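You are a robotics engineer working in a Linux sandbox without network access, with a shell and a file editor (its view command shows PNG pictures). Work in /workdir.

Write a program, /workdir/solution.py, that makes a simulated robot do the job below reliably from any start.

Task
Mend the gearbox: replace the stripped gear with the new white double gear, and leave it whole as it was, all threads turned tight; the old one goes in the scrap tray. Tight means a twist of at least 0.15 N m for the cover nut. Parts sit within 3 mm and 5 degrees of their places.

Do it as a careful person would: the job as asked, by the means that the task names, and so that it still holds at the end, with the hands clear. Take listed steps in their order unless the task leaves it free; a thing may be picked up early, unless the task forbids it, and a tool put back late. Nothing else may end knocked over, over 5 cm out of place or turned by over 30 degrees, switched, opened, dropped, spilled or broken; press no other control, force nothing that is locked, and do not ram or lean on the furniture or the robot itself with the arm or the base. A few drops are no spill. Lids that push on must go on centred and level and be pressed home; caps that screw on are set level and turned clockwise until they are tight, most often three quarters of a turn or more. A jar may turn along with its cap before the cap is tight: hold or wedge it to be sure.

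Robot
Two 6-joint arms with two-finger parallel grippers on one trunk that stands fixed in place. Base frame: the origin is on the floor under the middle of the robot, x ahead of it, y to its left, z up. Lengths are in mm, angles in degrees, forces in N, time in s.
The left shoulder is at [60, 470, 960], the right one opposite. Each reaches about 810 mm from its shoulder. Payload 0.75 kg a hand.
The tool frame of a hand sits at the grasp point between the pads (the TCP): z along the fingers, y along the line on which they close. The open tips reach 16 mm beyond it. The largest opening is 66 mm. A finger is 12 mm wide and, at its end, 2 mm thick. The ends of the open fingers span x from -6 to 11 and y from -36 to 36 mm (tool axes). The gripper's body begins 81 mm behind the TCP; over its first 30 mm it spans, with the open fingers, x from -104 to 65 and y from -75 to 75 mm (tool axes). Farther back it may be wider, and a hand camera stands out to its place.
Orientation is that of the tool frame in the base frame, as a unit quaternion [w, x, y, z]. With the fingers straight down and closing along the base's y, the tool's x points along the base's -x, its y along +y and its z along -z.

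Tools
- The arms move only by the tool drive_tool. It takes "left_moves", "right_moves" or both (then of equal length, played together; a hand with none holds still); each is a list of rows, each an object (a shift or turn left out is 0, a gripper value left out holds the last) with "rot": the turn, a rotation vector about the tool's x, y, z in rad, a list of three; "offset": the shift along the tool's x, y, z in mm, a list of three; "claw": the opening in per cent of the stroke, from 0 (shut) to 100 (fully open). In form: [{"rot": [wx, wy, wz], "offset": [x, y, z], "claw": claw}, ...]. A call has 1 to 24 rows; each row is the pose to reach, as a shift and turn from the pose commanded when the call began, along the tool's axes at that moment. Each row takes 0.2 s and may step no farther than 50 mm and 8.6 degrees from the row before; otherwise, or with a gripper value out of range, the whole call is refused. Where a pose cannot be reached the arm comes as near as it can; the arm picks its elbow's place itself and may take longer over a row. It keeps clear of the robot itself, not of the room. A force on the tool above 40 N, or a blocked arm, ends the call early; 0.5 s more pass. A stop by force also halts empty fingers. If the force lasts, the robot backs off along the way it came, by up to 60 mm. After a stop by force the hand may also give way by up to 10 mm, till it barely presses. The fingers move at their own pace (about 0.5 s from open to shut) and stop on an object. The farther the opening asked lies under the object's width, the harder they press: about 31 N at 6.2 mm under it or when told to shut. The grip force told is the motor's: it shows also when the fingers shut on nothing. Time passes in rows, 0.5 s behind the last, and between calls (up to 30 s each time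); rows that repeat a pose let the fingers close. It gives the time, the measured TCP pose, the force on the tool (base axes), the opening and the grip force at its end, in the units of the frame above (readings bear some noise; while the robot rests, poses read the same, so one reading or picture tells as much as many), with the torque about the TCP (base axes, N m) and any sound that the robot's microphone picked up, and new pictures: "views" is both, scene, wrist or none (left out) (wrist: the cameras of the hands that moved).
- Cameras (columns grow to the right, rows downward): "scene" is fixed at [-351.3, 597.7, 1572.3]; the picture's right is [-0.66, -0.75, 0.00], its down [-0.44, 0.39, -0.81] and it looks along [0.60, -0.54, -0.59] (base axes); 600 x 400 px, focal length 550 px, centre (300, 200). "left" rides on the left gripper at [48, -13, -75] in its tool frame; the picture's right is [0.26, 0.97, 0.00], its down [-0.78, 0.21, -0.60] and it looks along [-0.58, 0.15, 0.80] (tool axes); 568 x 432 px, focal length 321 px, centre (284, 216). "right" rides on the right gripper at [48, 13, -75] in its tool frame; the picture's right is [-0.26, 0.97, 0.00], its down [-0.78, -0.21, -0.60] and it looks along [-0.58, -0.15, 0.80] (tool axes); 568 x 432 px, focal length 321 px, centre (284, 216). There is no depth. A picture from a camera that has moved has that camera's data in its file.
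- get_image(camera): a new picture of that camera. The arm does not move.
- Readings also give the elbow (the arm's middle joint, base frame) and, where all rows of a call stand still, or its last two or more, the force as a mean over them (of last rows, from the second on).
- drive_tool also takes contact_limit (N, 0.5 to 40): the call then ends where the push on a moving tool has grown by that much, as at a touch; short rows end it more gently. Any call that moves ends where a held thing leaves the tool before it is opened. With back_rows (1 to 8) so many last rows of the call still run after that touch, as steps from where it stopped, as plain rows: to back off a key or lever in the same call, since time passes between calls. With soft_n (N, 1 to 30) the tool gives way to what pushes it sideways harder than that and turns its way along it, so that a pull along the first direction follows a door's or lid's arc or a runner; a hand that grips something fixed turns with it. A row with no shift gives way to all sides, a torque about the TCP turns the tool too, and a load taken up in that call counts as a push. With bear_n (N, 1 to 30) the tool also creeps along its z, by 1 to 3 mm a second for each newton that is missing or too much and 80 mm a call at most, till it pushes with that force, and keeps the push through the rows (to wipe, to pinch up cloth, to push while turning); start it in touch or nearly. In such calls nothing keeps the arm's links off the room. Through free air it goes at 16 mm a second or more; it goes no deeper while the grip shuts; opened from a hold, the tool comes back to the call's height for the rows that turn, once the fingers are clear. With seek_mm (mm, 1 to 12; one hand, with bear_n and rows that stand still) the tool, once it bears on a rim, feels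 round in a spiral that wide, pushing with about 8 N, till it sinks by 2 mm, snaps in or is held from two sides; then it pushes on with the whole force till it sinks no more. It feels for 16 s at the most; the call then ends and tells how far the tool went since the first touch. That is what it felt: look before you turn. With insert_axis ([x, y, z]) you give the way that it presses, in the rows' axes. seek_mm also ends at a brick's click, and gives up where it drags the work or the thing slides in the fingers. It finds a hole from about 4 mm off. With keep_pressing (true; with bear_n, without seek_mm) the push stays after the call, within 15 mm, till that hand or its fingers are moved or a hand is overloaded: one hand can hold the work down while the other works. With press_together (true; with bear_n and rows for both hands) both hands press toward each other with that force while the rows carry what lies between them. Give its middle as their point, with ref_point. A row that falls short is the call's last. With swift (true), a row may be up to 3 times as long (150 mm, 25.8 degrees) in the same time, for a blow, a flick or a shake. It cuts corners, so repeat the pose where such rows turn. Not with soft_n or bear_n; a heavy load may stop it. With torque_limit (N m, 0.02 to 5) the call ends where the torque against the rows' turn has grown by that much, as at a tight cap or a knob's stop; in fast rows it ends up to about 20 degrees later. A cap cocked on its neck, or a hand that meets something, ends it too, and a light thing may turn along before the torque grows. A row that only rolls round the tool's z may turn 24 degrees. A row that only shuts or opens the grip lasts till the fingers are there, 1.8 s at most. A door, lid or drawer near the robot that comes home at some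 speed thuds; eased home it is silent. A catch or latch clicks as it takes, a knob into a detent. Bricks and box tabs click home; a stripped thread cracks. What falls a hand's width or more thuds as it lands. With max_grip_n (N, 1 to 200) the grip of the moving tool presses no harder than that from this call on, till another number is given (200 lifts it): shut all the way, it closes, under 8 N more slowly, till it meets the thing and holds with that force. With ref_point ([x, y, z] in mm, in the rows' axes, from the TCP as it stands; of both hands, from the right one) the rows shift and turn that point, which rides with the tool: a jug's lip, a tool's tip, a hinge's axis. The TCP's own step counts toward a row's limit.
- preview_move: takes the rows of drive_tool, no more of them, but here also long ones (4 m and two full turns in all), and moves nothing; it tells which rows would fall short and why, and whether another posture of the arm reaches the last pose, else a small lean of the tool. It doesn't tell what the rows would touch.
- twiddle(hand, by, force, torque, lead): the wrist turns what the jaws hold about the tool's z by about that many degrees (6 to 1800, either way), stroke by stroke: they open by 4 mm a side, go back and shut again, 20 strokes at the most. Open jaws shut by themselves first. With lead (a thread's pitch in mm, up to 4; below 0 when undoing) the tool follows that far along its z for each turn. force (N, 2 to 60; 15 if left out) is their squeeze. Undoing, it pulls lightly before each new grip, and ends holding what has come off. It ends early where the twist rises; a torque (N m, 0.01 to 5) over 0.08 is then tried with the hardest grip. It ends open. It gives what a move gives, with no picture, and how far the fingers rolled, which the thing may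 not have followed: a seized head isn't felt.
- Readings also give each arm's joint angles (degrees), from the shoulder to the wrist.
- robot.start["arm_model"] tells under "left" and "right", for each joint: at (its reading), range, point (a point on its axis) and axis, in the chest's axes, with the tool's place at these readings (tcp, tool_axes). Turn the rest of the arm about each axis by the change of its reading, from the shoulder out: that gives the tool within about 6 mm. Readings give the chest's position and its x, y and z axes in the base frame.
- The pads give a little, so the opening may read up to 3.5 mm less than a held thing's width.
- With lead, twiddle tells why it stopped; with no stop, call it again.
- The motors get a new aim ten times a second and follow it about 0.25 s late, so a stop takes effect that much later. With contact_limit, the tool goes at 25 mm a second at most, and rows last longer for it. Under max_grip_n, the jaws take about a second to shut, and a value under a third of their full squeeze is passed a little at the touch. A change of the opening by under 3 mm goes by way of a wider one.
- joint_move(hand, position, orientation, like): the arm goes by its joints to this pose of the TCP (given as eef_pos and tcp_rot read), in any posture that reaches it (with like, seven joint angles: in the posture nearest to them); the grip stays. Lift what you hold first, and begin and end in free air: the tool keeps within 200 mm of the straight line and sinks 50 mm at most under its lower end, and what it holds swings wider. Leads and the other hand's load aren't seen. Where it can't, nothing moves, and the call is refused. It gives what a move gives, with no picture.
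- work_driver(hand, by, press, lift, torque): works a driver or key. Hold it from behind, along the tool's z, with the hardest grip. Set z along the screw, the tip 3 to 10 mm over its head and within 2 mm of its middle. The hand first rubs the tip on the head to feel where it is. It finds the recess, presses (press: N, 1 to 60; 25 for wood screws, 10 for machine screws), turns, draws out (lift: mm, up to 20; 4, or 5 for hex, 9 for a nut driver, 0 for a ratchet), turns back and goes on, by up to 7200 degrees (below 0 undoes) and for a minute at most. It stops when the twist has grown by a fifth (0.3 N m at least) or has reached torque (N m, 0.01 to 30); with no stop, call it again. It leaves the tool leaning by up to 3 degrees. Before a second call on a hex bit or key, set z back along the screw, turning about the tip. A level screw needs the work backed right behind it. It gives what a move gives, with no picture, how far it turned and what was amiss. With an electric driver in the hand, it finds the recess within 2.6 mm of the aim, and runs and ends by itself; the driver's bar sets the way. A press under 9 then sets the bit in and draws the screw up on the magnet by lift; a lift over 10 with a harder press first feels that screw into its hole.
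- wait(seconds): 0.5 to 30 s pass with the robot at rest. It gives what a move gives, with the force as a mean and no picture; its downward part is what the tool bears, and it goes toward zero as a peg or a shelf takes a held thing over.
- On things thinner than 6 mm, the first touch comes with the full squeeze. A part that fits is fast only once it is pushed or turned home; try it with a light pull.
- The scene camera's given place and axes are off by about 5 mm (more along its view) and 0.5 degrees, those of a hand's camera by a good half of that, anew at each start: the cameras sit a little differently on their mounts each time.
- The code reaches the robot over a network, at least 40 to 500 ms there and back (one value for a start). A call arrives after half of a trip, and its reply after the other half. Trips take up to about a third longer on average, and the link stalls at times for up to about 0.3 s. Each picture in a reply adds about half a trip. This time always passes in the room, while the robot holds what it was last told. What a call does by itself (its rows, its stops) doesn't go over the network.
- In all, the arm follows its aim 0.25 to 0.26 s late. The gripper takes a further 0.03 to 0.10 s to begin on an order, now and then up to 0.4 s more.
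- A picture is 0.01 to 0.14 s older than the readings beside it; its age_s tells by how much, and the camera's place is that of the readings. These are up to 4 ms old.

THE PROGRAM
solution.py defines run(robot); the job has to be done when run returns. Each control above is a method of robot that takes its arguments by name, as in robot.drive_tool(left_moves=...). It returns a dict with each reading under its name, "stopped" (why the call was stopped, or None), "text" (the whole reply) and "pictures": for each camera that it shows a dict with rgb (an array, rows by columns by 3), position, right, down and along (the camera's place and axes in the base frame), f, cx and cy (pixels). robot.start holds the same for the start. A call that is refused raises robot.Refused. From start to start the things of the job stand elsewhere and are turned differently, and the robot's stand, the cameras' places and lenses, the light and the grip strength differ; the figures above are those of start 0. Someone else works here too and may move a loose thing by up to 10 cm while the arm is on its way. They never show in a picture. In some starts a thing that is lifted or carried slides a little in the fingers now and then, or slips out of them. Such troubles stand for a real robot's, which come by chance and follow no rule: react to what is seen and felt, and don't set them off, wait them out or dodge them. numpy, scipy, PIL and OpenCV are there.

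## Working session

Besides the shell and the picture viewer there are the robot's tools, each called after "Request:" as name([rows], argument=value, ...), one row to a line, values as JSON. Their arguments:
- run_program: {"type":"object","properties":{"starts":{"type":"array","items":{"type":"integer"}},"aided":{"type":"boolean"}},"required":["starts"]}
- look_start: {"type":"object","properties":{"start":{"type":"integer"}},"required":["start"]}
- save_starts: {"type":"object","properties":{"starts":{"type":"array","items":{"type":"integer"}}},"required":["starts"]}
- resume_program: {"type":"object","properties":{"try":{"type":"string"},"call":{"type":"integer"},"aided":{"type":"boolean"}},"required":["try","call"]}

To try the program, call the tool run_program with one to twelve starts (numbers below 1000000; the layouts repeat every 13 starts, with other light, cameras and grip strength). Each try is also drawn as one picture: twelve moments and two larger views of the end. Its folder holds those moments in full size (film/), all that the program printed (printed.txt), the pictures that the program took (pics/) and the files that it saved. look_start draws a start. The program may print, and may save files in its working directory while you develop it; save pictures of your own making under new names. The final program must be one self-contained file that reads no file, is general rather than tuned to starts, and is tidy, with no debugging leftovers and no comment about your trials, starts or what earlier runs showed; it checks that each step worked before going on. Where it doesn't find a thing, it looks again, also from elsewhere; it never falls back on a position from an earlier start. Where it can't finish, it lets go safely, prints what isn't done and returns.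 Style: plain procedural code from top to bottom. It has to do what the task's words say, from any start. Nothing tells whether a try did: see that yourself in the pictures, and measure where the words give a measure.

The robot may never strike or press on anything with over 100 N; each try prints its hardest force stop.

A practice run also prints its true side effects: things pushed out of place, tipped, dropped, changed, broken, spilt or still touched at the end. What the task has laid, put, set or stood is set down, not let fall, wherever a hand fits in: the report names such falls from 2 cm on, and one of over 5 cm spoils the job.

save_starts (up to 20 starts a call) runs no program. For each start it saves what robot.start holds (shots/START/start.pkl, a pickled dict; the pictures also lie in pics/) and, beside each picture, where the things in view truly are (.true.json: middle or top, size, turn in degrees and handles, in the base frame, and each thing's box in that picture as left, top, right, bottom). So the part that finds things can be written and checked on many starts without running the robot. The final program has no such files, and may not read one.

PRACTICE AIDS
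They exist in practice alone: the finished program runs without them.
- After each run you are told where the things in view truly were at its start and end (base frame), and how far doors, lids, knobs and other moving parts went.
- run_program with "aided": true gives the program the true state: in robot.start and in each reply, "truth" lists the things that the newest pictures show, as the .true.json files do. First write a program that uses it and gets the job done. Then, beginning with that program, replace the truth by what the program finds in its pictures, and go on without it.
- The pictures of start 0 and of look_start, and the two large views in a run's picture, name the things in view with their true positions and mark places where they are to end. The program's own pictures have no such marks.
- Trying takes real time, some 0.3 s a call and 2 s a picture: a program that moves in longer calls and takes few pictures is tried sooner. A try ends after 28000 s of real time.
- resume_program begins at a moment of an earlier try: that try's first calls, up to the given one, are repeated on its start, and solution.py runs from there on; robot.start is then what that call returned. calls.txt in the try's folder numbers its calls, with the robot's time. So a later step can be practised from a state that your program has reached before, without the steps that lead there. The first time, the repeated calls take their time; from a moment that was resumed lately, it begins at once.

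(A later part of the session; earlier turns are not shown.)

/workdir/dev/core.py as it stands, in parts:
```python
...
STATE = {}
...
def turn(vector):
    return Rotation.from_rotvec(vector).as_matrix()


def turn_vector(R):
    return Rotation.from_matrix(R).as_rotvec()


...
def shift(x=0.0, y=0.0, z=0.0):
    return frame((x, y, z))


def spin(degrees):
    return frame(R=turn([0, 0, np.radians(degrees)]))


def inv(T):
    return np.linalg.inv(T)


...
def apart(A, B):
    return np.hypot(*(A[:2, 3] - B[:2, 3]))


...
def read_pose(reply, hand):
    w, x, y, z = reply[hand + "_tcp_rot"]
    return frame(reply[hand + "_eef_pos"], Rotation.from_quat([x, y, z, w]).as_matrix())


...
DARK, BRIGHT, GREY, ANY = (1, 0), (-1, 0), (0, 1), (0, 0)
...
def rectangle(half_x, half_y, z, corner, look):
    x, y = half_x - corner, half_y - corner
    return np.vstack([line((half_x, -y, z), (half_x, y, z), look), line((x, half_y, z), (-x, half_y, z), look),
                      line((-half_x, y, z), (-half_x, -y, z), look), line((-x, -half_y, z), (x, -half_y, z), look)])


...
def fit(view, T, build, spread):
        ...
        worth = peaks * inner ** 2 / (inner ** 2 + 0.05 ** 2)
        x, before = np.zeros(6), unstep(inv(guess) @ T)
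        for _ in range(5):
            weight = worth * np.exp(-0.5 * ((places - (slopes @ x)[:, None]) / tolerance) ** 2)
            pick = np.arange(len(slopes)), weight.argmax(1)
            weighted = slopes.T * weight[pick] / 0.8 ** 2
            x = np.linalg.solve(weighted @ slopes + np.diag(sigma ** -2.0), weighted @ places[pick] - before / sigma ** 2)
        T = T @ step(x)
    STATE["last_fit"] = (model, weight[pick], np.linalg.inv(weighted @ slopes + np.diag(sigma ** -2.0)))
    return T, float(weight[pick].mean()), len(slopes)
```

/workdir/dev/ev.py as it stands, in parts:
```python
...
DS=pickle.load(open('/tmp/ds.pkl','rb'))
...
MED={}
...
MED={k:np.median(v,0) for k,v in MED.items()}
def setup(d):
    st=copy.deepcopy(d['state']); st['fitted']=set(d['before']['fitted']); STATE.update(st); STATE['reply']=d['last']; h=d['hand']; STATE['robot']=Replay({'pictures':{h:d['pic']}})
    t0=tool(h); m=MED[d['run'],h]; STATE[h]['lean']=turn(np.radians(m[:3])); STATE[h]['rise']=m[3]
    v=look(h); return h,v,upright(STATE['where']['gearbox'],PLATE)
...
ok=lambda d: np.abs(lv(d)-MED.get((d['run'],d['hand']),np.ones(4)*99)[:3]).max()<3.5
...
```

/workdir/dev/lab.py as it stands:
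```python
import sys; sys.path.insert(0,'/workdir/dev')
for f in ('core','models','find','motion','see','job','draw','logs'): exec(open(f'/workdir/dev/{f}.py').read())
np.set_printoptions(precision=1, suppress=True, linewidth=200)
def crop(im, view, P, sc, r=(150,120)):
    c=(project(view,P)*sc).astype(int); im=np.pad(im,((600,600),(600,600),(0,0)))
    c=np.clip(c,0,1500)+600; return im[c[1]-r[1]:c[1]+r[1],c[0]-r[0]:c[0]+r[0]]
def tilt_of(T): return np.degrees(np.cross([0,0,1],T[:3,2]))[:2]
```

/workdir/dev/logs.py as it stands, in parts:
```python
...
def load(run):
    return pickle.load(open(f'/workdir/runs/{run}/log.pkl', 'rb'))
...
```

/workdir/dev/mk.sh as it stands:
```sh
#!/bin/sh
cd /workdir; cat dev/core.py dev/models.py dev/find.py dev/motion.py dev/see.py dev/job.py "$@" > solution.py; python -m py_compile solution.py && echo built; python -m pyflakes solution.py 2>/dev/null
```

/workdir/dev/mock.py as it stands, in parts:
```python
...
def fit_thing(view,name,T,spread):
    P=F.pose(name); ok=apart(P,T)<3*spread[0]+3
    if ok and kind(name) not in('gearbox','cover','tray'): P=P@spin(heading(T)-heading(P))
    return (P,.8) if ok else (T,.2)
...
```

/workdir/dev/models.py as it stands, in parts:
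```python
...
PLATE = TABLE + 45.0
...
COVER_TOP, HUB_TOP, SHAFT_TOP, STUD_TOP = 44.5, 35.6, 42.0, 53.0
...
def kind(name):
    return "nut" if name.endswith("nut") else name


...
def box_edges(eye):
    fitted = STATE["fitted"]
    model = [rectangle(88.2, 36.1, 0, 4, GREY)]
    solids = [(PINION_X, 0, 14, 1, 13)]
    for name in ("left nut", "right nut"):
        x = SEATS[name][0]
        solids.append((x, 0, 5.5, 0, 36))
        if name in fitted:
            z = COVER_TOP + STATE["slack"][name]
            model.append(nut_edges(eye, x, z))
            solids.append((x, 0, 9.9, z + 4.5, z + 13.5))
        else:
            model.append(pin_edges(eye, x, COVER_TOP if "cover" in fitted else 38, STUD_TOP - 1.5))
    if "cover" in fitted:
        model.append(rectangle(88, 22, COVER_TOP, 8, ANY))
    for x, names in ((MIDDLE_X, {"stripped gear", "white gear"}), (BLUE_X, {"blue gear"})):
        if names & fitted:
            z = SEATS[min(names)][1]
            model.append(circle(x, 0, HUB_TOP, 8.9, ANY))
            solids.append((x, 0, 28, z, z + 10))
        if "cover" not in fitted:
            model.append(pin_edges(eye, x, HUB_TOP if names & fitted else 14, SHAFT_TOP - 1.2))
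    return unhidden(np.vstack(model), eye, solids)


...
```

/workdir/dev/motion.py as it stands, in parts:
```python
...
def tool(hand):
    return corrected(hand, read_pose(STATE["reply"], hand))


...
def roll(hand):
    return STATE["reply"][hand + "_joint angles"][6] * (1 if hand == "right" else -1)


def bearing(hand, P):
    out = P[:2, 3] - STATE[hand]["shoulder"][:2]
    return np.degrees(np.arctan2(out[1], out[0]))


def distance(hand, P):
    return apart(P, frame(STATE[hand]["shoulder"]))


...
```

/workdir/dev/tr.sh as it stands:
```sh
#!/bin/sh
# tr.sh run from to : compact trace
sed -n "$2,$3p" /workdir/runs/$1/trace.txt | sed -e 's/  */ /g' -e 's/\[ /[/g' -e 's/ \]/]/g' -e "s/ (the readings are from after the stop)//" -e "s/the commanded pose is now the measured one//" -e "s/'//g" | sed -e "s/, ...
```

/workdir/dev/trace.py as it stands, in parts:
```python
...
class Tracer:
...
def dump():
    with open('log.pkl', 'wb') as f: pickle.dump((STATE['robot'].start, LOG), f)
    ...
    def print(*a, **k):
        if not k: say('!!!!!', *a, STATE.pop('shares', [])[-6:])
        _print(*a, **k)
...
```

```bash
cd /workdir; dev/tr.sh 013_start1 251 450 175 | grep -v "^ truth" | awk 'NR<=175' | sed -e 's/^ #\([0-9]*\) gearbox.*\(grip.*\) \[[a-z].*/ #\1 \2/' | sed -n 28,175p
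```

```text
===== refit right nut
268 t=446 l travel<retire [267.6 400.7 990.4] off [-0.8 -1.6 -16.7] F [3.6, -1.5, 1.7] -0.02 w 65.9 0.1 roll -16.7
269 t=450 r travel<come_down [442.5 -183. 801.3] off [2.1 2.9 10.4] F [3.0, 0.7, 1.5] -0.01 w 36.0 0.0 roll 1.1
 #270 right nut [439.9 -188.2 719.9] 36.5 [right 0.83] T(288 231 727 y39 t0) T(439 -184 727 y154 t0) 
271 t=451 r lower<come_down [441.7 -182.9 759.6] off [1.5 6.5 7.5] F [2.3, 2.6, 1.2] -0.07 w 36.0 0.1 roll 1.2
 #272 right nut [440.3 -189. 720.4] 36.5 [right 0.79] T(288 231 727 y39 t0) T(439 -184 727 y154 t0) 
273 t=452 r lower<come_down [441.9 -188.2 739.] off [0.8 5.4 8.6] F [-3.6, -2.2, 8.2] 0.01 w 36.0 0.0 roll 0.0
 #274 right nut [440.8 -188.7 720.2] 36.5 [right 0.76] T(288 231 727 y39 t0) T(439 -184 727 y154 t0) 
275 t=454 r set_claw<close_on [441.1 -185.3 738.5] off [-0. 8.3 8.1] F [-0.7, 1.7, 12.7] 0.0 w 20.9 25.0 roll -0.1
276 t=456 r lift<pick_up [443.7 -181.3 778.2] off [-2.9 -0.1 -13.4] F [5.5, 3.7, -3.4] 0.05 w 20.9 24.7 roll -0.9
278 t=459 r travel<come_down [393.5 -34.2 876.2] off [3.1 -0.6 12.] F [2.1, 2.1, 2.1] 0.0 w 20.9 25.1 roll -0.2
 #279 grip [2.2 -0.4 17.9] rel [-0.2 -1.6 47.9] tilt [0.5 -0.3] yaw 112.2
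280 t=460 r lower<come_down [393.2 -33.1 854.2] off [1.2 -0.1 10.3] F [-1.0, -0.3, 0.9] 0.01 w 20.9 24.6 roll 0.1
 #281 grip [2.2 -0.4 17.9] rel [-1.7 -1.3 26.7] tilt [-0.3 -0.6] yaw 111.7
282 t=462 r lower<come_down [394. -31.2 841.8] off [-0. 2.7 11.2] F [2.0, 2.2, 1.3] 0.03 w 20.9 24.6 roll 0.0
 #283 grip [2.2 -0.4 17.9] rel [-2.9 0.3 14.3] tilt [0.1 -0.2] yaw 111.7
284 t=464 r lower<come_down [395.9 -35.2 838.3] off [0.6 1.5 8.6] F [2.5, 3.0, 1.5] 0.03 w 20.9 24.9 roll -0.5
 #285 grip [2.2 -0.4 17.9] rel [1.3 0.2 11.] tilt [-0.3 -0.7] yaw 111.6
286 t=482 r press_on<put_on [399.3 -32. 829.3] off [4. 4.7 -0.5] F [4.2, 7.9, 10.1] 0.01 w 20.4 24.7 roll -1.1 [the right tool went since the first touch: [3.6, 1.8, -3.4]
 #287 grip [3.7 -0.4 15.5] rel [-0.6 1.3 4.5] tilt [-0.4 -0.1] yaw 111.0
288 t=483 r relax<let_go [399.6 -31.6 829.5] off [0. 0. -2.] F [-5.9, -8.0, 8.7] 0.03 w 20.4 25.2 roll -1.1
289 t=485 r set_claw<let_go [399.4 -31.8 829.6] off [-0.2 -0.2 -1.9] F [-2.4, -3.1, -0.2] 0.02 w 36.5 0.1 roll -1.1
290 t=487 r lift<let_go [400.3 -31.7 860.5] off [-0.8 -2. -27.1] F [-2.5, -1.0, -5.0] 0.0 w 36.5 0.1 roll -1.4
 #291 gearbox [356.3 29.6 765.] -58.5 lean [1.1 -1.] rise 1.4 [gearb 0.72] T(355 35 769 y-58 t0) 
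292 t=490 r travel<come_down [399.9 -37. 869.7] off [5. -1.2 -8.7] F [4.9, 7.2, 1.5] -0.01 w 36.5 0.1 roll -69.4
 #293 gearbox [355.6 29.4 765.] -58.4 lean [1.3 -0.9] rise 1.4 [gearb 0.76] T(355 35 769 y-58 t0) 
294 t=491 r lower<come_down [396. -33.5 857.9] off [6.1 -0.2 -7.8] F [5.9, 6.4, 1.5] 0.01 w 36.5 0.0 roll -69.4
 #295 gearbox [356.3 29.3 765.] -58.4 lean [1.4 -1.1] rise 1.4 [gearb 0.28, gearb 0.30, gearb 0.12] T(355 35 769 y-58 t0) 
296 t=493 r lower<come_down [397.2 -32.2 843.6] off [7.7 2.3 3.7] F [2.1, 2.3, 2.7] -0.01 w 36.5 0.2 roll -69.4
 #297 gearbox [356. 29. 765.] -58.4 lean [1.3 -1.1] rise 1.5 [gearb 0.79] T(355 35 769 y-58 t0) 
298 t=494 r lower<come_down [395.5 -34.4 830.7] off [7.9 2.8 2.4] F [1.8, 2.6, 3.5] 0.02 w 36.5 0.1 roll -69.0
 #299 gearbox [356.1 29.4 765.] -58.5 lean [1.2 -1.1] rise 1.7 [gearb 0.29, gearb 0.18, gearb 0.22] T(355 35 769 y-58 t0) 
300 t=495 r relax<surround_nut [398.1 -33. 830.5] off [2.3 1. -2.4] F [-5.1, -6.3, 1.2] 0.03 w 36.5 0.1 roll -69.4
301 t=497 r tighten<refit [398.6 -32.1 830.2] off [2.8 1.9 -2.7] F [-7.0, -9.8, 0.1] 0.04 w 33.5 0.1 roll -164.4
302 t=501 r tighten<refit [401.5 -32. 828.6] off [5.7 2. -4.3] F [4.1, 6.0, 3.1] 0.01 w 19.7 24.6 roll 164.0
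303 t=505 r tighten<refit [400.1 -32.8 828.3] off [4.3 1.2 -4.6] F [-2.3, -2.9, 0.2] -0.01 w 32.8 0.1 roll -163.6
304 t=509 r tighten<refit [401.7 -32.7 827.4] off [5.9 1.3 -5.5] F [-2.6, -4.6, 0.2] 0.02 w 20.4 24.8 roll 165.6
305 t=512 r tighten<refit [400.2 -34. 828.] off [4.4 0. -4.9] F [-6.9, -9.6, 0.0] 0.02 w 33.3 0.1 roll 1.0
306 t=515 r travel<come_down [390.1 -37.3 871.4] off [2.7 0. -12.6] F [6.8, 7.7, 0.2] -0.02 w 36.3 0.0 roll -68.7
 #307 gearbox [358.4 28.2 765.] -57.2 lean [1.3 -0.9] rise 1.1 [gearb 0.79] T(357 34 769 y-57 t0) 
308 t=516 r lower<come_down [397.6 -32.2 868.1] off [1.3 2.7 -1.] F [-3.4, -4.6, 0.8] -0.02 w 36.3 0.0 roll -70.8
 #309 gearbox [358.8 28.5 765.] -57.3 lean [1.3 -1.] rise 1.4 [gearb 0.71] T(357 34 769 y-57 t0) 
310 t=517 r lower<come_down [401.2 -31.8 834.2] off [3.1 5.5 1.8] F [1.2, 1.9, 2.5] 0.0 w 36.3 0.0 roll -70.9
 #311 gearbox [358.6 28.4 765.] -57.3 lean [1.1 -0.9] rise 1.6 [gearb 0.76] T(357 34 769 y-57 t0) 
312 t=519 r lower<come_down [400. -36. 830.2] off [4. 4.2 0.6] F [1.7, 3.0, 2.7] 0.02 w 36.3 0.1 roll -70.8
 #313 gearbox [358.7 28.5 765.] -57.3 lean [1.3 -1.1] rise 1.7 [gearb 0.30, gearb 0.15, gearb 0.27] T(357 34 769 y-57 t0) 
314 t=522 r lower<come_down [401.5 -34.4 835.2] off [6.3 4.4 4.4] F [1.4, 3.2, 3.3] -0.03 w 36.3 0.1 roll -70.8
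 #315 gearbox [358.4 28.4 765.] -57.3 lean [1.1 -0.9] rise 1.7 [gearb 0.75] T(357 34 769 y-57 t0) 
316 t=524 r lower<come_down [399.9 -36.5 827.8] off [7.3 2.6 0.7] F [3.8, 2.3, 2.8] 0.04 w 36.3 0.0 roll -70.8
 #317 gearbox [358.6 28.3 765.] -57.2 lean [1.3 -1.2] rise 1.8 [gearb 0.29, gearb 0.18, gearb 0.16] T(357 34 769 y-57 t0) 
318 t=526 r lower<come_down [398.7 -35.2 832.] off [6.8 2.2 1.3] F [2.6, 2.4, 2.3] 0.02 w 36.3 0.0 roll -70.8
 #319 gearbox [358.1 28. 765.] -57.5 lean [1.1 -0.8] rise 1.8 [gearb 0.29, gearb 0.27, gearb 0.16] T(357 34 769 y-57 t0) 
320 t=527 r relax<surround_nut [401.6 -31.7 831.5] off [2.6 3.1 -2.5] F [2.6, 2.4, 2.5] -0.04 w 36.3 0.0 roll -70.9
321 t=529 r tighten<refit [402.9 -32.5 830.9] off [3.9 2.3 -3.1] F [1.7, 1.8, 0.9] -0.01 w 33.3 0.2 roll -164.4
322 t=534 r tighten<refit [402.3 -31.4 829.4] off [3.3 3.4 -4.6] F [2.8, 3.3, 1.0] 0.06 w 19.3 25.3 roll 164.3
323 t=538 r tighten<refit [402.4 -32.7 829.4] off [3.4 2.1 -4.6] F [-0.8, -1.1, 0.7] 0.0 w 33.3 0.1 roll -164.0
324 t=542 r tighten<refit [404.2 -32.9 828.5] off [5.2 1.9 -5.5] F [4.8, 4.6, 1.8] 0.06 w 19.7 25.8 roll 164.7
325 t=546 r tighten<refit [401.6 -32.3 827.2] off [2.6 2.5 -6.8] F [3.2, 5.0, 0.7] 0.0 w 32.8 0.1 roll -163.6
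326 t=552 r tighten<refit [403.9 -34.3 827.1] off [4.9 0.5 -6.9] F [-4.8, -6.9, -0.8] 0.05 w 20.4 24.6 roll 165.3
327 t=556 r tighten<refit [400.8 -32.4 827.2] off [1.8 2.4 -6.8] F [-0.4, 0.5, 0.2] -0.02 w 33.5 0.1 roll 1.3
328 t=558 r travel<come_down [396.8 -38.6 872.6] off [5.2 -1.1 -11.7] F [5.8, 7.4, 1.4] -0.07 w 36.4 0.1 roll -70.0
 #329 gearbox [361. 28. 765.] -56.4 lean [1.3 -0.9] rise 0.8 [gearb 0.76] T(360 33 769 y-56 t0) 
330 t=559 r lower<come_down [401.3 -33.4 866.4] off [3.9 -0. -0.8] F [-3.7, -4.4, -0.5] 0.01 w 36.4 0.1 roll -71.9
 #331 gearbox [361.1 28. 765.] -56.5 lean [1.3 -1.] rise 1.4 [gearb 0.29, gearb 0.32, gearb 0.10] T(360 33 769 y-56 t0) 
332 t=561 r lower<come_down [404.3 -29.9 835.2] off [5.7 4.6 3.9] F [0.9, 2.7, 2.2] 0.02 w 36.4 0.0 roll -71.7
 #333 gearbox [361.1 27.3 765.] -56.3 lean [1.1 -0.7] rise 1.0 [gearb 0.72] T(360 33 769 y-56 t0) 
334 t=563 r lower<come_down [401.6 -35. 826.1] off [4.6 4.7 -0.6] F [-5.8, -6.8, 5.8] 0.0 w 36.4 0.1 roll -71.8
 #335 gearbox [361.1 27.7 765.] -56.5 lean [1.2 -1.1] rise 1.8 [gearb 0.71] T(360 33 769 y-56 t0) 
336 t=565 r lower<come_down [401.6 -36. 827.8] off [3.7 3.5 -3.4] F [2.6, 5.0, 1.6] 0.04 w 36.4 0.1 roll -72.1
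 #337 gearbox [360.6 27.2 765.] -56.9 lean [1.2 -1.2] rise 2.0 [gearb 0.30, gearb 0.28, gearb 0.15] T(359 33 769 y-57 t0) 
338 t=566 r relax<surround_nut [403.4 -33.9 827.3] off [1.5 1.7 -2.7] F [-8.0, -10.3, 1.5] -0.02 w 36.5 0.1 roll -72.2
339 t=568 r tighten<refit [404.7 -31.8 827.3] off [2.8 3.8 -2.7] F [1.8, 3.1, 0.8] 0.01 w 32.9 0.1 roll -164.5
340 t=570 r tighten<refit [408.1 -38.6 827.5] off [0. 0. 0.] F [-1.7, -4.0, -5.5] -0.05 w 19.9 25.0 roll -102.1 stopped in row 6 (right hand): the torque grew by the amount as
341 t=572 r pull_tight<tighten [408.3 -38.7 827.4] off [2.1 2.3 11.9] F [-4.6, -5.2, 4.7] 0.0 w 19.9 24.9 roll -102.2
342 t=573 r pull_tight<tighten [407.9 -39. 827.3] off [1.7 2. 11.8] F [-6.1, -8.4, 6.3] 0.04 w 19.9 24.4 roll -94.8
343 t=574 r pull_tight<tighten [407.7 -39.6 827.3] off [1.5 1.4 11.8] F [-1.5, -2.3, 11.1] 0.11 w 19.9 25.2 roll -87.0
344 t=575 r pull_tight<tighten [407.6 -39.8 827.3] off [1.4 1.2 11.8] F [-4.1, -6.5, 14.0] 0.1 w 19.7 25.1 roll -78.7
345 t=576 r pull_tight<tighten [407.4 -40. 827.4] off [1.2 1. 11.9] F [-3.5, -6.3, 16.5] 0.22 w 19.7 24.8 roll -71.3
346 t=577 r pull_tight<tighten [406.9 -40.2 827.7] off [0.7 0.8 12.2] F [-2.3, -5.2, 14.4] 0.23 w 19.7 25.2 roll -63.3
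347 t=578 r pull_tight<tighten [406.5 -40.3 827.8] off [0.3 0.7 12.3] F [-5.6, -8.7, 15.0] 0.24 w 19.7 25.0 roll -55.6
348 t=579 r pull_tight<tighten [406. -40.3 827.9] off [-0.2 0.7 12.4] F [-12.5, -14.9, 7.1] 0.22 w 19.7 24.9 roll -47.4
349 t=580 r pull_tight<tighten [405.7 -40.1 828.] off [-0.5 0.9 12.5] F [-8.3, -10.7, 14.1] 0.17 w 19.7 25.1 roll -39.4
350 t=581 r pull_tight<tighten [405.2 -39.8 828.3] off [-1. 1.2 12.8] F [-3.8, -5.3, 16.3] 0.24 w 19.7 25.1 roll -31.5
351 t=582 r pull_tight<tighten [404.7 -39.6 828.4] off [-1.5 1.4 12.9] F [-2.0, -0.1, 16.0] 0.32 w 19.7 24.8 roll -24.1
352 t=583 r relax<pull_tight [404.4 -39.6 828.1] off [-0.6 -0.4 -2.3] F [3.6, 5.9, 5.9] -0.05 w 19.7 25.4 roll -23.9
353 t=586 r tighten<refit [405. -39. 827.8] off [-0. 0.2 -2.6] F [-0.3, -0.5, -0.4] -0.03 w 32.8 0.0 roll -164.8
354 t=590 r tighten<refit [402.7 -38.7 827.3] off [-2.3 0.5 -3.1] F [1.3, 1.5, 3.9] 0.06 w 21.0 25.4 roll 163.9
355 t=592 r tighten<refit [405.1 -39.2 827.8] off [0.1 0. -2.6] F [3.8, 3.9, 0.6] -0.04 w 32.9 0.0 roll 0.9
356 t=595 r travel<come_down [399.4 -40.4 887.5] off [1.5 -1.4 -1.] F [6.3, 7.4, 2.6] 0.01 w 35.8 0.2 roll -71.2
 #357 gearbox [361.4 26.6 765.] -57.4 lean [1.3 -1.] rise 1.3 [gearb 0.13, gearb 0.15, gearb 0.41] T(360 32 769 y-57 t0) 
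358 t=597 r lower<come_down [403.9 -34.4 868.3] off [3.6 0.8 12.] F [2.5, 2.0, 2.6] 0.02 w 35.8 0.1 roll -71.2
 #359 gearbox [361.7 26.5 765.] -57.4 lean [1.2 -1.1] rise 1.7 [gearb 0.14, gearb 0.40, gearb 0.14] T(360 32 769 y-57 t0) 
360 t=599 r lower<come_down [402.4 -35.7 830.] off [3.9 1.8 11.8] F [2.2, 2.8, 1.8] 0.07 w 35.8 0.0 roll -70.7
 #361 gearbox [361.6 26.2 765.] -57.5 lean [0.8 -0.8] rise 1.7 [gearb 0.31, gearb 0.28, gearb 0.14] T(360 32 769 y-57 t0) 
362 t=601 r lower<come_down [401. -35.9 828.7] off [3. 2.9 10.3] F [2.4, 2.9, 2.4] 0.01 w 35.8 0.1 roll -71.1
 #363 gearbox [361.4 26.2 765.] -57.8 lean [1. -1.1] rise 2.0 [gearb 0.29, gearb 0.27, gearb 0.15] T(360 32 769 y-57 t0) 
364 t=604 r lower<come_down [400.4 -36.9 829.3] off [2. 3.2 9.4] F [3.0, 3.1, 2.0] 0.03 w 35.8 0.0 roll -70.8
 #365 gearbox [361.1 25.5 765.] -58.3 lean [0.9 -0.8] rise 1.9 [gearb 0.29, gearb 0.26, gearb 0.15] T(359 31 769 y-58 t0) 
366 t=605 r relax<surround_nut [400.9 -36.6 828.6] off [0.2 -0.1 -2.6] F [5.0, 5.6, 0.1] 0.02 w 35.8 0.0 roll -70.8
367 t=606 r tighten<refit [400.6 -37.3 828.4] off [-0.1 -0.8 -2.8] F [-3.7, -3.9, -0.9] -0.03 w 32.9 0.0 roll -164.5
368 t=609 r tighten<refit [404.1 -40.2 828.2] off [0. 0. 0.] F [2.9, 4.0, 0.1] -0.17 w 20.4 25.9 roll -84.2 stopped in row 7 (right hand): the torque grew by the amount asked
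369 t=610 r pull_tight<tighten [404.3 -40.2 828.1] off [2.1 2.4 11.9] F [1.2, 1.7, 9.8] -0.04 w 20.4 25.4 roll -84.6
370 t=611 r pull_tight<tighten [404.3 -40.5 827.9] off [2.1 2.1 11.7] F [-6.7, -10.9, 4.5] 0.2 w 20.4 25.2 roll -77.9
371 t=612 r pull_tight<tighten [404.6 -41.8 827.9] off [2.4 0.8 11.7] F [-0.9, -4.5, 11.8] 0.28 w 20.0 25.3 roll -70.5
372 t=613 r pull_tight<tighten [404.2 -42.8 827.9] off [2. -0.2 11.7] F [-6.1, -10.7, 5.6] 0.19 w 19.7 24.7 roll -62.2
373 t=614 r pull_tight<tighten [404.7 -43.9 828.2] off [2.5 -1.3 12.] F [-3.5, -9.8, 15.2] 0.26 w 19.3 24.9 roll -54.4
374 t=615 r pull_tight<tighten [404.7 -44.2 828.4] off [2.5 -1.6 12.2] F [-4.4, -8.8, 13.7] 0.46 w 19.0 25.3 roll -47.4
375 t=616 r relax<pull_tight [404. -44.7 828.3] off [-1. -0.9 -2.1] F [5.0, 5.4, 4.8] -0.12 w 19.0 24.6 roll -47.7
376 t=618 r tighten<refit [403.9 -44.2 828.3] off [-1.1 -0.4 -2.1] F [-2.3, -2.6, -1.4] 0.03 w 33.0 0.1 roll -1.0
377 t=620 r lift<tighten [402.1 -45.1 857.] off [-3.8 -3.3 -19.4] F [-1.0, -1.0, -3.9] -0.06 w 33.0 0.0 roll -1.7
===== refit left nut
378 t=624 r travel<retire [272.8 -404.2 993.1] off [4.9 -1.6 2.4] F [4.3, 1.5, 1.6] -0.03 w 33.0 0.1 roll 16.4
379 t=627 l travel<come_down [294.6 225.7 797.2] off [3.6 -4.1 -10.6] F [1.4, -1.2, 2.4] -0.02 w 35.8 0.1 roll 2.4
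 #380 left nut [288. 230. 718.4] -46.2 [left 0.89] T(288 231 727 y39 t0) T(400 -32 817 y141 t0) 
381 t=629 l lower<come_down [291.3 226.2 760.5] off [4.9 -5.7 -10.9] F [0.8, -1.2, 3.0] -0.02 w 35.8 0.1 roll 3.9
 #382 left nut [288.3 230.3 718.1] -46.2 [left 0.78] T(288 231 727 y39 t0) T(400 -32 817 y141 t0) 
383 t=630 l lower<come_down [288. 229.4 735.5] off [2.5 -4.4 -11.] F [-1.9, 2.7, 7.9] 0.04 w 36.0 0.5 roll 3.9
 #384 left nut [288.3 230.1 717.9] -46.2 [left 0.75] T(288 231 727 y39 t0) T(400 -32 817 y141 t0) 
385 t=632 l lower<come_down [288.7 229.1 735.1] off [0.8 -3.2 -11.3] F [-4.6, 5.8, 10.2] 0.09 w 36.3 0.9 roll 3.5
 #386 left nut [288.4 229.8 717.6] -46.2 [left 0.77] T(288 231 727 y39 t0) T(400 -32 817 y141 t0) 
387 t=634 l lower<come_down [289.8 227.3 735.3] off [0.1 -3.6 -11.1] F [-3.9, 6.0, 11.9] 0.05 w 36.0 0.4 roll 4.6
 #388 left nut [288.2 230.1 717.9] -46.2 [left 0.77] T(288 231 727 y39 t0) T(400 -32 817 y141 t0) 
389 t=635 l set_claw<close_on [292.4 229. 735.2] off [2.7 -1.9 -11.2] F [-1.0, 6.9, 15.2] -0.03 w 20.9 24.6 roll 4.8
390 t=637 l lift<pick_up [297.8 221.2 764.3] off [-1.3 -0.9 -24.2] F [2.1, -1.4, -5.1] 0.01 w 20.9 25.7 roll 4.5
392 t=640 l travel<come_down [324.3 89. 873.8] off [1.4 -1.8 -8.9] F [1.3, -0.9, 2.7] -0.01 w 20.9 24.9 roll 1.4
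 #393 grip [3.8 0.2 16.5] rel [7.1 0.3 47.1] tilt [1. 0.1] yaw 3.1
394 t=641 l lower<come_down [320.2 93.4 854.4] off [1.2 -3.5 -9.1] F [0.4, -1.4, 2.6] -0.04 w 20.9 25.4 roll 3.0
 #395 grip [3.9 0.2 16.5] rel [0.3 0.2 29.5] tilt [-0.9 -0.1] yaw 2.5
396 t=642 l lower<come_down [320.5 93.3 841.2] off [2. -3.6 -7.4] F [2.2, -0.2, 2.5] 0.02 w 20.9 24.9 roll 2.5
 #397 grip [3.9 0.1 16.4] rel [0.4 3. 14.8] tilt [-2.2 0.5] yaw 1.9
398 t=644 l lower<come_down [317. 91.5 837.6] off [1.8 -3.9 -9.3] F [0.6, -1.2, 2.8] 0.02 w 20.9 24.9 roll -0.4
 #399 grip [3.9 0.1 16.4] rel [0.2 -2.2 12.5] tilt [1.7 -0.3] yaw 2.3
400 t=646 l lower<come_down [319.7 92.5 840.5] off [2.3 -4.4 -8.3] F [1.0, -1.8, 2.1] -0.01 w 20.9 25.0 roll 0.9
 #401 grip [4. 0.1 16.4] rel [0.6 -0.1 14.3] tilt [0.5 0.2] yaw 3.0
402 t=664 l press_on<put_on [320.4 92.5 829.9] off [3. -4.4 -18.6] F [10.4, -9.7, 6.2] -0.06 w 20.4 25.2 roll 0.7 [the left tool went since the first touch: [0.4, -0.5, -2.5]
 #403 grip [5.2 0.3 14.7] rel [0.8 1. 5.8] tilt [0.4 0.1] yaw 1.5
404 t=666 l relax<let_go [321.3 91.4 827.] off [0.6 -0.6 -5.1] F [-4.0, 8.2, 26.3] -0.08 w 20.2 24.4 roll 0.1
405 t=667 l set_claw<let_go [326.8 95.4 827.3] off [6.1 3.4 -4.8] F [6.2, 1.9, 4.6] -0.04 w 35.3 0.0 roll 0.4
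406 t=670 l lift<let_go [320.4 95.6 846.3] off [-8.3 2.8 -39.1] F [-0.5, -0.4, -3.0] -0.03 w 36.3 0.1 roll -1.0
 #407 gearbox [352. 38.4 765.] -55.5 lean [1.1 -0.8] rise -2.2 [gearb 0.77] T(353 39 769 y-55 t0) 
408 t=671 l travel<come_down [301.9 102.3 876.9] off [-5.3 -2.3 -18.4] F [2.2, -1.8, 1.8] -0.02 w 36.3 0.1 roll -0.3
 #409 gearbox [351.3 37.9 765.] -55.6 lean [1.2 -1.1] rise -1.5 [gearb 0.81] T(353 39 769 y-55 t0) 
410 t=672 l lower<come_down [306.7 100.2 856.7] off [-7.5 -1.9 -18.7] F [-1.5, 3.7, 0.7] -0.01 w 36.3 0.0 roll 1.5
 #411 gearbox [351.2 37.9 765.] -55.5 lean [1.1 -1.] rise -1.4 [gearb 0.82] T(353 39 769 y-55 t0) 
412 t=673 l lower<come_down [309.7 96.7 835.9] off [-6.6 -5. -14.8] F [0.4, -2.2, 2.9] -0.01 w 36.3 0.1 roll 1.5
 #413 gearbox [351.5 38. 765.] -55.4 lean [1.2 -1.] rise -1.3 [gearb 0.75] T(353 39 769 y-55 t0) 
414 t=676 l lower<come_down [311. 100.7 830.4] off [-4.5 -4.1 -16.4] F [1.2, -1.2, 1.9] 0.01 w 36.3 0.1 roll 1.2
 #415 gearbox [351.5 37.7 765.] -55.4 lean [1.2 -1.] rise -1.6 [gearb 0.74] T(353 39 769 y-55 t0) 
```

```bash
cd /workdir; cat > /tmp/e1.py <<'E'
exec(open('/tmp/ev.py').read())
for k,v in MED.items(): print(k,v)
def tl(d): 
    h=d['hand']; return np.degrees(np.arccos(-read_pose(d['last'],h)[2,2]))
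c=collections.Counter((d['run'],d['hand'],d['state'][d['hand']]['holds'],int(round(tl(d)/10)*10)) for d in DS)
print(sorted(c.items(),key=str))
start,log=load('013_start1')
for e in log:
    if 'bear_n' in e[2] and e[0] in range(180,260): 
        print(e[0],{k:v for k,v in e[2].items() if 'moves' not in k},[l for l in e[3]['text'].split('\n') if not l.startswith(('left_','right_','chest'))], [k for k in e[3] if not k.startswith(('left_','right_'))])
E
python /tmp/e1.py; ls runs/013_start1; cat runs/013_start1/calls.txt | head -5
```

```text
(1, 'left') [ 1.2 -1.  -0.  -1.5]
(1, 'right') [ 1.2 -1.  -0.   1.7]
(2, 'left') [-1.1  2.3  0.   2.4]
(2, 'right') [-0.3 -4.3  0.  -2. ]
(3, 'left') [-0.8 -0.3 -0.   0.3]
(3, 'right') [-0.3 -1.5 -0.  -0.9]
(4, 'left') [-0.2  2.5  0.   1. ]
(5, 'left') [0.3 0.3 0.  2.9]
(5, 'right') [-1.1  1.2 -0.   0.3]
(7, 'right') [ 0.7  1.3 -0.   1.3]
(7, 'left') [-0.4 -1.9  0.   5.5]
[((1, 'left', 'blue gear', 0), 2), ((1, 'left', 'blue gear', 10), 6), ((1, 'left', 'blue gear', 20), 1), ((1, 'left', 'cover', 0), 6), ((1, 'left', 'left nut', 0), 6), ((1, 'left', 'stripped gear', 0), 1), ((1, 'left', None, 0), 22), ((1, 'left', None, 10), 2), ((1, 'right', 'right nut', 0), 5), ((1, 'right', 'white gear', 0), 4), ((1, 'right', None, 0), 35), ((2, 'left', 'blue gear', 0), 1), ((2, 'left', 'blue gear', 10), 4), ((2, 'left', 'cover', 0), 7), ((2, 'left', 'left nut', 0), 1), ((2, 'left', 'stripped gear', 0), 1), ((2, 'left', None, 0), 15), ((2, 'left', None, 10), 3), ((2, 'right', 'right nut', 0), 5), ((2, 'right', 'right nut', 10), 9), ((2, 'right', 'right nut', 20), 20), ((2, 'right', 'right nut', 30), 1), ((2, 'right', 'white gear', 10), 2), ((2, 'right', 'white gear', 20), 10), ((2, 'right', None, 0), 3), ((2, 'right', None, 20), 1), ((2, 'right',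 None, 30), 1), ((3, 'left', 'left nut', 0), 1), ((3, 'left', None, 0), 6), ((3, 'right', 'right nut', 0), 1), ((3, 'right', None, 0), 4), ((4, 'left', 'blue gear', 0), 5), ((4, 'left', 'cover', 0), 5), ((4, 'left', 'left nut', 0), 1), ((4, 'left', 'right nut', 0), 1), ((4, 'left', 'stripped gear', 0), 1), ((4, 'left', 'white gear', 0), 5), ((4, 'left', None, 0), 22), ((5, 'left', 'cover', 0), 4), ((5, 'left', 'left nut', 0), 1), ((5, 'left', 'stripped gear', 0), 1), ((5, 'left', None, 0), 15), ((5, 'left', None, 10), 1), ((5, 'right', 'blue gear', 0), 7), ((5, 'right', 'right nut', 0), 4), ((5, 'right', 'right nut', 10), 3), ((5, 'right', 'right nut', 20), 6), ((5, 'right', 'right nut', 30), 3), ((5, 'right', 'right nut', 40), 2), ((5, 'right', 'white gear', 10), 8), ((5, 'right', None, 0), 9), ((5, 'right', None, 10), 3), ((7, 'left', 'stripped gear', 40), 1), ((7, 'left', None, 40), 3), ((7, 'right', 'blue gear', 0), 1), ((7, 'right', 'cover', 0), 1), ((7, 'right', 'left nut', 0), 1), ((7, 'right', 'right nut', 0), 1), ((7, 'right', None, 0), 20)]
180 {'bear_n': 5, 'insert_axis': [0.035467533477295324, 0.008772910708426264, 0.9993323221565171], 'seek_mm': 4} ['time_s: 323.8', "right joints allow a turn about the tool's z of: [170.0, -170.0]", 'the right tool went since the first touch: [-0.5, 0.1, -0.5]'] ['stopped', 'text', 'time_s', "right joints allow a turn about the tool's z of", 'the right tool went since the first touch', 'chest position', 'chest axes', 'truth', 'pictures']
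182 {'bear_n': 5, 'insert_axis': [0.035467533477295324, 0.008772910708426269, 0.9993323221565171]} ['time_s: 328.6', "right joints allow a turn about the tool's z of: [170.0, -170.0]"] ['stopped', 'text', 'time_s', "right joints allow a turn about the tool's z of", 'chest position', 'chest axes', 'truth', 'pictures']
233 {'bear_n': 5, 'insert_axis': [0.2231658336159113, 0.01841648898303653, 0.974606507078655], 'seek_mm': 4} ['time_s: 395.4', "left joints allow a turn about the tool's z of: [170.0, -170.0]", 'the left tool went since the first touch: [0.2, -0.3, -2.2]', 'stops so far: 1, the hardest at 40 N', 'stopped in row 3 (left hand): it sank and bears again, or is held from two sides; the commanded pose is now the measured one'] ['stopped', 'text', 'time_s', "left joints allow a turn about the tool's z of", 'the left tool went since the first touch', 'chest position', 'chest axes', 'stops so far', 'stopped in row 3 (left hand)', 'truth', 'pictures']
235 {'bear_n': 5, 'insert_axis': [0.22631623713532373, 0.019288634055306217, 0.9738628801865225]} ['time_s: 400.2', "left joints allow a turn about the tool's z of: [170.0, -170.0]", 'stops so far: 1, the hardest at 40 N'] ['stopped', 'text', 'time_s', "left joints allow a turn about the tool's z of", 'chest position', 'chest axes', 'stops so far', 'truth', 'pictures']
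calls.txt
film
film.png
log.pkl
pics
printed.txt
solution.py
trace.txt
1 1.4 s drive_tool
2 1.5 s get_image
3 2.8 s drive_tool
4 2.9 s get_image
5 5.1 s drive_tool
```

```bash
cd /workdir; python - <<'E'
import re
s=open('dev/models.py').read()
s=s.replace("""        model.append(rectangle(88, 22, COVER_TOP, 8, ANY))
""","""        model += [rectangle(88, 22, z, 8, ANY) for z in (COVER_TOP - 8, COVER_TOP)]
""")
open('dev/models.py','w').write(s)
E
cat > /tmp/e2.py <<'E'
exec(open('/tmp/ev.py').read())
R=collections.defaultdict(list)
for d in DS:
    h=d['hand']
    if d['state'][h]['holds'] or (d['run'],h) not in MED: continue
    h,v,T0=setup(d); T,s=fit_thing(v,'gearbox',T0,(2.5,2.5,1.5,1.5))
    if s<0.6: continue
    L=np.degrees(turn_vector(turn(np.cross(T[:3,2],[0,0,1]))@STATE[h]['lean']))
    b=bearing(h,tool(h)); La=spin(-b)[:3,:3]@L
    R[d['run'],h].append(np.r_[L[:2],La[:2],b,distance(h,tool(h)),np.degrees(np.arccos(-tool(h)[2,2])),roll(h),STATE[h]['rise']+PLATE-T[2,3],s,'cover' in STATE['fitted'],tool(h)[2,3]])
pickle.dump(R,open('/tmp/R.pkl','wb'))
for k,v in R.items():
    v=np.array(v); print(k,len(v),'std base %.2f %.2f arm %.2f %.2f'%tuple(v[:,:4].std(0)),'bearing range %.0f'%np.ptp(v[:,4]),'rise std %.1f'%v[:,8].std())
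for k in ((2,'left'),(7,'right'),(7,'left'),(2,'right')):
    print(k); print(np.array(R[k])[::2])
E
python /tmp/e2.py
```

```text
(1, 'left') 23 std base 0.14 0.18 arm 0.19 0.12 bearing range 2 rise std 0.3
(1, 'right') 28 std base 0.21 0.22 arm 0.21 0.21 bearing range 8 rise std 0.3
(2, 'left') 18 std base 0.22 0.32 arm 0.16 0.26 bearing range 10 rise std 0.2
(2, 'right') 5 std base 0.06 0.30 arm 0.20 0.26 bearing range 3 rise std 1.6
(3, 'left') 6 std base 0.05 0.64 arm 0.48 0.43 bearing range 0 rise std 0.2
(3, 'right') 4 std base 0.02 0.02 arm 0.02 0.02 bearing range 0 rise std 0.2
(4, 'left') 21 std base 0.35 0.24 arm 0.22 0.30 bearing range 22 rise std 0.7
(5, 'left') 12 std base 0.24 0.50 arm 0.26 0.49 bearing range 7 rise std 0.4
(5, 'right') 12 std base 0.15 0.45 arm 0.42 0.19 bearing range 3 rise std 0.4
(7, 'right') 19 std base 0.16 0.19 arm 0.18 0.18 bearing range 2 rise std 0.4
(7, 'left') 3 std base 0.12 0.12 arm 0.06 0.16 bearing range 1 rise std 0.2
(2, 'left')
[[ -1.6   1.9  -2.5   0.4 -41.6 538.9   0.5  60.1   2.2   0.7   1.  896.3]
 [ -1.3   1.8  -2.2   0.4 -42.1 538.2   0.6  62.    2.3   0.7   1.  830.1]
 [ -0.9   2.8  -2.7   1.1 -49.  584.9   2.   52.7   2.3   0.7   1.  879.8]
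 [ -0.9   2.5  -2.5   1.  -49.  577.    0.6  53.1   2.6   0.6   1.  825.9]
 [ -1.2   2.4  -2.6   0.6 -51.  592.2   3.6  -0.9   2.6   0.8   0.  866.4]
 [ -1.1   2.3  -2.5   0.6 -51.4 597.5   4.4  -1.2   2.5   0.8   0.  805.8]
 [ -1.3   2.1  -2.4   0.4 -48.2 573.4   0.4  -1.4   2.6   0.8   0.  829. ]
 [ -1.    2.6  -2.6   0.9 -51.3 595.7  10.1  -1.6   2.2   0.7   0.  806. ]
 [ -1.    2.1  -2.2   0.6 -49.  580.1   2.4  53.9   2.7   0.6   0.  819.5]]
(7, 'right')
[[  0.8   1.3   1.4   0.5  39.7 532.5   0.2  -9.8   1.1   0.7   1.  884.9]
 [  0.5   1.4   1.3   0.8  40.4 531.1   0.1 -12.4   1.7   0.7   1.  820. ]
 [  0.8   1.2   1.4   0.3  41.6 577.2   1.5 -12.    1.5   0.8   1.  880.5]
 [  0.9   1.2   1.4   0.3  41.3 581.7   0.2 -11.3   1.5   0.7   1.  830.3]
 [  0.8   1.1   1.4   0.3  41.5 581.6   0.4 -10.7   1.5   0.7   1.  829.2]
 [  0.5   1.2   1.1   0.6  39.7 433.9   0.4  -7.2   0.6   0.7   1.  856.2]
 [  0.5   1.2   1.1   0.6  40.  433.9   2.   -5.2   0.9   0.7   1.  829.3]
 [  1.    1.7   1.9   0.6  41.  512.4   0.3  -9.2   1.1   0.7   1.  844.4]
 [  0.7   1.5   1.5   0.7  40.1 478.    0.1   1.1   1.1   0.8   0.  865.6]
 [  0.6   1.3   1.3   0.6  40.3 480.5   0.3   1.5   1.3   0.8   0.  805.9]]
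(7, 'left')
[[ -0.1  -1.8   1.4  -1.1 -56.9 676.5  42.   -0.9   5.7   0.7   0.  860.6]
 [ -0.4  -1.9   1.4  -1.4 -57.2 717.   39.6   1.5   5.2   0.7   0.  808.5]]
(2, 'right')
[[ -0.1  -4.6  -3.6  -2.8  50.7 565.5   4.8 -23.2  -1.6   0.8   1.  892.2]
 [ -0.3  -4.7  -3.8  -2.8  49.9 563.8   0.2 -26.3  -2.8   0.8   1.  832. ]
 [ -0.3  -3.9  -3.3  -2.2  52.7 649.5  27.5  -3.7   0.8   0.7   0.  791.8]]
```

```bash
cd /workdir; cat dev/ex9.py; tail -32 runs/014_start2/printed.txt | cut -c1-200
```

```text
def run(robot):
    STATE.update(robot=robot, reply=robot.start, where={}, views=[])
    set_up_arms(robot.start)
    rng = np.random.default_rng(1); out = []
    for hand, dist, tilt in (("left", 565, 0), ("right", 400, 0), ("right", 620, 20)):
        sh = STATE[hand]["shoulder"]; way = -45 if hand == "left" else 45
        make_room_for(hand)
        B = shift(sh[0], sh[1], 870) @ spin(way) @ shift(dist)
        def err(G): return B[:3, :3].T @ (tool(hand)[:3, 3] - G[:3, 3])
        def goal(): return tool_pose(apply(B, rng.uniform(-2, 2, 3) * [1, 1, 0]), way, tilt)
        travel(hand, goal())
        for mode in ("hop", "slow", "slant"):
            for k in range(6):
                G = goal()
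                up = raised(hand, G, G[2, 3] + 38)
                if mode == "slant": up = frame(B[:3, :3] @ [-10, 8, 0]) @ up
                if mode == "slow":
                    move(hand, up, shift(z=8) @ G, pace=15); move(hand, G, pace=2)
                else:
                    move(hand, up, G, pace=15)
                out.append((hand, dist, mode, k, err(G))); learn_lag(hand)
        for mode in ("wrist", "shift"):
            for k in range(4):
                lower(hand, goal()); G = frame(B[:3, :3] @ (rng.uniform(-2.5, 2.5, 3) * [1, 1, 0])) @ tool(hand)
                out.append((hand, dist, mode, -1, err(G)))
                for i in range(4):
                    miss = (G[:3, 3] - tool(hand)[:3, 3]) * [1, 1, 0]; aim = STATE[hand]["aim"]
                    if mode == "wrist":
                        new = about(apply(aim, [0, 0, -200]), turn(np.cross(aim[:3, 2], miss) / 200)) @ aim
                    else:
                        new = frame(miss) @ aim
                    follow(hand, [new])
                    out.append((hand, dist, mode, i, err(G)))
    import pickle; pickle.dump(out, open("e0.pkl", "wb"))
```

```bash
cd /workdir; python - <<'E'
import pickle, numpy as np
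np.set_printoptions(precision=1,suppress=True,linewidth=200)
for s in (1,2,6):
    o=pickle.load(open(f'runs/014_start{s}/e0.pkl','rb'))
    for d in (565,400,620):
        w=[x[4] for x in o if x[1]==d and x[2]=='wrist']
        print(s,d,' | '.join(' '.join('(%.1f,%.1f,%.0f)'%tuple(e) for e in w[i:i+4]) for i in range(0,10,5)))
        print('    slant',' '.join('(%.1f,%.1f,%.0f)'%tuple(x[4]) for x in o if x[1]==d and x[2]=='slant'))
E
```

```text
1 565 (1.1,2.5,0) (-1.1,1.5,-3) (-0.8,-0.9,-6) (-1.2,-0.3,-7) | (1.4,-0.7,0) (0.6,0.4,-1) (-0.4,0.6,-2) (-0.6,0.4,-3)
    slant (-1.2,1.1,9) (-1.5,-0.7,-2) (1.5,0.5,-0) (-0.7,1.8,-1) (-0.4,-0.9,-1) (0.1,-0.8,2)
1 400 (1.0,0.5,0) (-0.6,0.7,-2) (-0.7,0.7,-2) (-0.7,-0.8,-2) | (0.7,-0.7,0) (-0.5,-0.4,-2) (-0.0,0.7,-2) (-0.2,0.8,-2)
    slant (-1.4,2.3,0) (-2.7,0.1,-3) (1.5,-0.8,1) (0.2,0.6,1) (0.7,-1.6,1) (-2.9,0.2,-3)
1 620 (1.8,0.6,0) (1.3,0.1,-1) (-1.1,0.4,-4) (-1.5,0.2,-4) | (-2.1,-0.6,0) (-1.4,-0.0,-0) (-0.8,0.3,-0) (2.0,0.5,0)
    slant (-2.4,2.6,3) (-1.1,-1.6,-1) (0.2,0.4,0) (0.6,-1.4,0) (-1.4,1.0,-1) (0.6,0.3,1)
2 565 (1.1,2.5,0) (-1.3,0.8,-5) (-0.6,0.3,-4) (-0.4,-0.0,-5) | (1.4,-0.7,0) (1.1,0.5,-1) (-0.8,0.2,-1) (-0.6,0.2,0)
    slant (-2.5,2.4,1) (0.3,-0.2,3) (0.5,0.3,-1) (-1.2,-1.5,-0) (0.5,0.7,1) (-0.3,0.5,-1)
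2 400 (1.0,0.5,0) (0.5,1.1,-1) (0.3,1.2,-1) (0.0,-0.3,-1) | (0.7,-0.7,0) (-0.6,-0.4,-2) (-0.6,1.5,-2) (-0.4,0.4,-2)
    slant (-1.1,0.0,-0) (-0.4,1.0,0) (-0.8,1.0,0) (-0.5,-0.7,-1) (3.2,0.0,1) (-1.4,-0.8,-0)
2 620 (1.8,0.6,0) (0.2,0.6,-3) (0.1,0.1,-3) (-0.1,-0.1,-4) | (-2.1,-0.6,0) (-1.1,0.0,-0) (-0.4,0.9,-1) (-0.4,0.9,-2)
    slant (-2.0,0.3,7) (0.2,-0.4,-0) (0.7,1.1,5) (-2.1,-0.5,-6) (0.7,-0.2,1) (1.4,0.5,0)
6 565 (1.1,2.5,0) (-0.6,1.1,-2) (-1.0,-0.6,-3) (-1.2,-0.7,-4) | (1.4,-0.7,0) (0.0,0.4,-4) (-1.6,0.9,-3) (-0.3,0.5,-3)
    slant (-2.7,2.9,1) (0.3,2.1,1) (1.6,-2.9,-1) (-1.2,0.9,1) (-1.0,-0.2,-1) (2.1,0.8,5)
6 400 (1.0,0.5,0) (0.8,0.7,-1) (0.4,-0.8,-1) (-2.2,-1.0,-2) | (0.7,-0.7,0) (0.3,-0.7,-1) (-0.0,0.4,-2) (-0.1,0.5,-2)
    slant (-1.4,1.0,0) (-0.8,-0.9,-0) (-1.9,1.5,-3) (0.2,-0.3,2) (3.2,-1.0,2) (-3.1,-0.5,-4)
6 620 (1.8,0.6,0) (-0.2,0.6,-5) (-0.5,0.6,-6) (-1.1,0.6,-7) | (-2.1,-0.6,0) (-1.7,0.1,-2) (-0.3,0.1,-2) (-0.4,0.0,-2)
    slant (-2.5,-1.3,6) (0.8,0.8,-0) (-0.8,1.7,2) (0.4,0.7,-1) (-0.1,-1.4,-2) (0.7,-0.7,1)
```

```bash
cd /workdir; python - <<'E'
s=open('dev/core.py').read()
s=s.replace("""    STATE["last_fit"] = (model, weight[pick], np.linalg.inv(weighted @ slopes + np.diag(sigma ** -2.0)))
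""","""    STATE["last_fit"] = (model, weight[pick], slopes)
""")
open('dev/core.py','w').write(s)
E
cat > /tmp/e3.py <<'E'
exec(open('/tmp/ev.py').read())
rng=np.random.default_rng(0)
rows=[]
def sh():
    m,w,sl=STATE['last_fit']; a=sl[:,:2]**2
    return np.r_[w.mean(),w@a/a.sum(0),len(w)]
for d in DS[::2]:
    h=d['hand']
    if (d['run'],h) not in MED or not ok(d): continue
    h,v,T0=setup(d); T,s=fit_thing(v,'gearbox',T0,(2.5,1.5,.15,1.5)); good=sh()
    T2,s2=fit_thing(v,'gearbox',T0@shift(rng.choice([-1,1])*rng.uniform(20,90),rng.normal()*2),(5,2,.15,3)); bad=sh()
    rows.append((d['run'],d['n'],str(kind(STATE[h]['holds'] or 'none')),'cover' in STATE['fitted'],good,bad,apart(T,T2)))
pickle.dump(rows,open('/tmp/rows.pkl','wb'))
np.set_printoptions(precision=2)
G=collections.defaultdict(list)
for r in rows: G[r[2],r[3]].append(r)
for k,v in G.items():
    g=np.array([r[4] for r in v]); b=np.array([r[5] for r in v if r[6]>5])
    print(k,len(v),'good min',g.min(0),'med',np.median(g,0),'| bad max',b.max(0),'med',np.median(b,0))
E
python /tmp/e3.py
```

```text
('none', True) 52 good min [  0.54   0.39   0.55 160.  ] med [  0.69   0.74   0.68 397.  ] | bad max [  0.76   0.82   0.72 523.  ] med [  0.38   0.16   0.43 321.  ]
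('nut', True) 22 good min [ 0.6   0.49  0.65 87.  ] med [  0.78   0.81   0.79 178.5 ] | bad max [  0.76   0.81   0.98 357.  ] med [  0.43   0.19   0.51 189.5 ]
('cover', False) 12 good min [  0.51   0.48   0.45 125.  ] med [  0.6    0.56   0.61 185.  ] | bad max [  0.53   0.29   0.59 227.  ] med [  0.33   0.13   0.44 174.5 ]
('none', False) 24 good min [  0.54   0.48   0.51 107.  ] med [  0.78   0.73   0.81 173.  ] | bad max [  0.73   0.8    0.86 230.  ] med [  0.46   0.22   0.53 125.5 ]
('blue gear', False) 15 good min [ 0.8  0.7  0.8 42. ] med [ 0.89  0.84  0.85 77.  ] | bad max [  0.97   0.97   0.98 104.  ] med [ 0.7   0.32  0.74 52.  ]
('stripped gear', False) 4 good min [ 0.74  0.74  0.78 47.  ] med [  0.84   0.76   0.84 111.  ] | bad max [  0.44   0.28   0.62 153.  ] med [ 0.42  0.22  0.56 93.  ]
('white gear', False) 14 good min [ 0.6   0.21  0.67 45.  ] med [ 0.9   0.81  0.91 68.  ] | bad max [  0.83   0.71   0.98 175.  ] med [ 0.57  0.2   0.71 61.  ]
```

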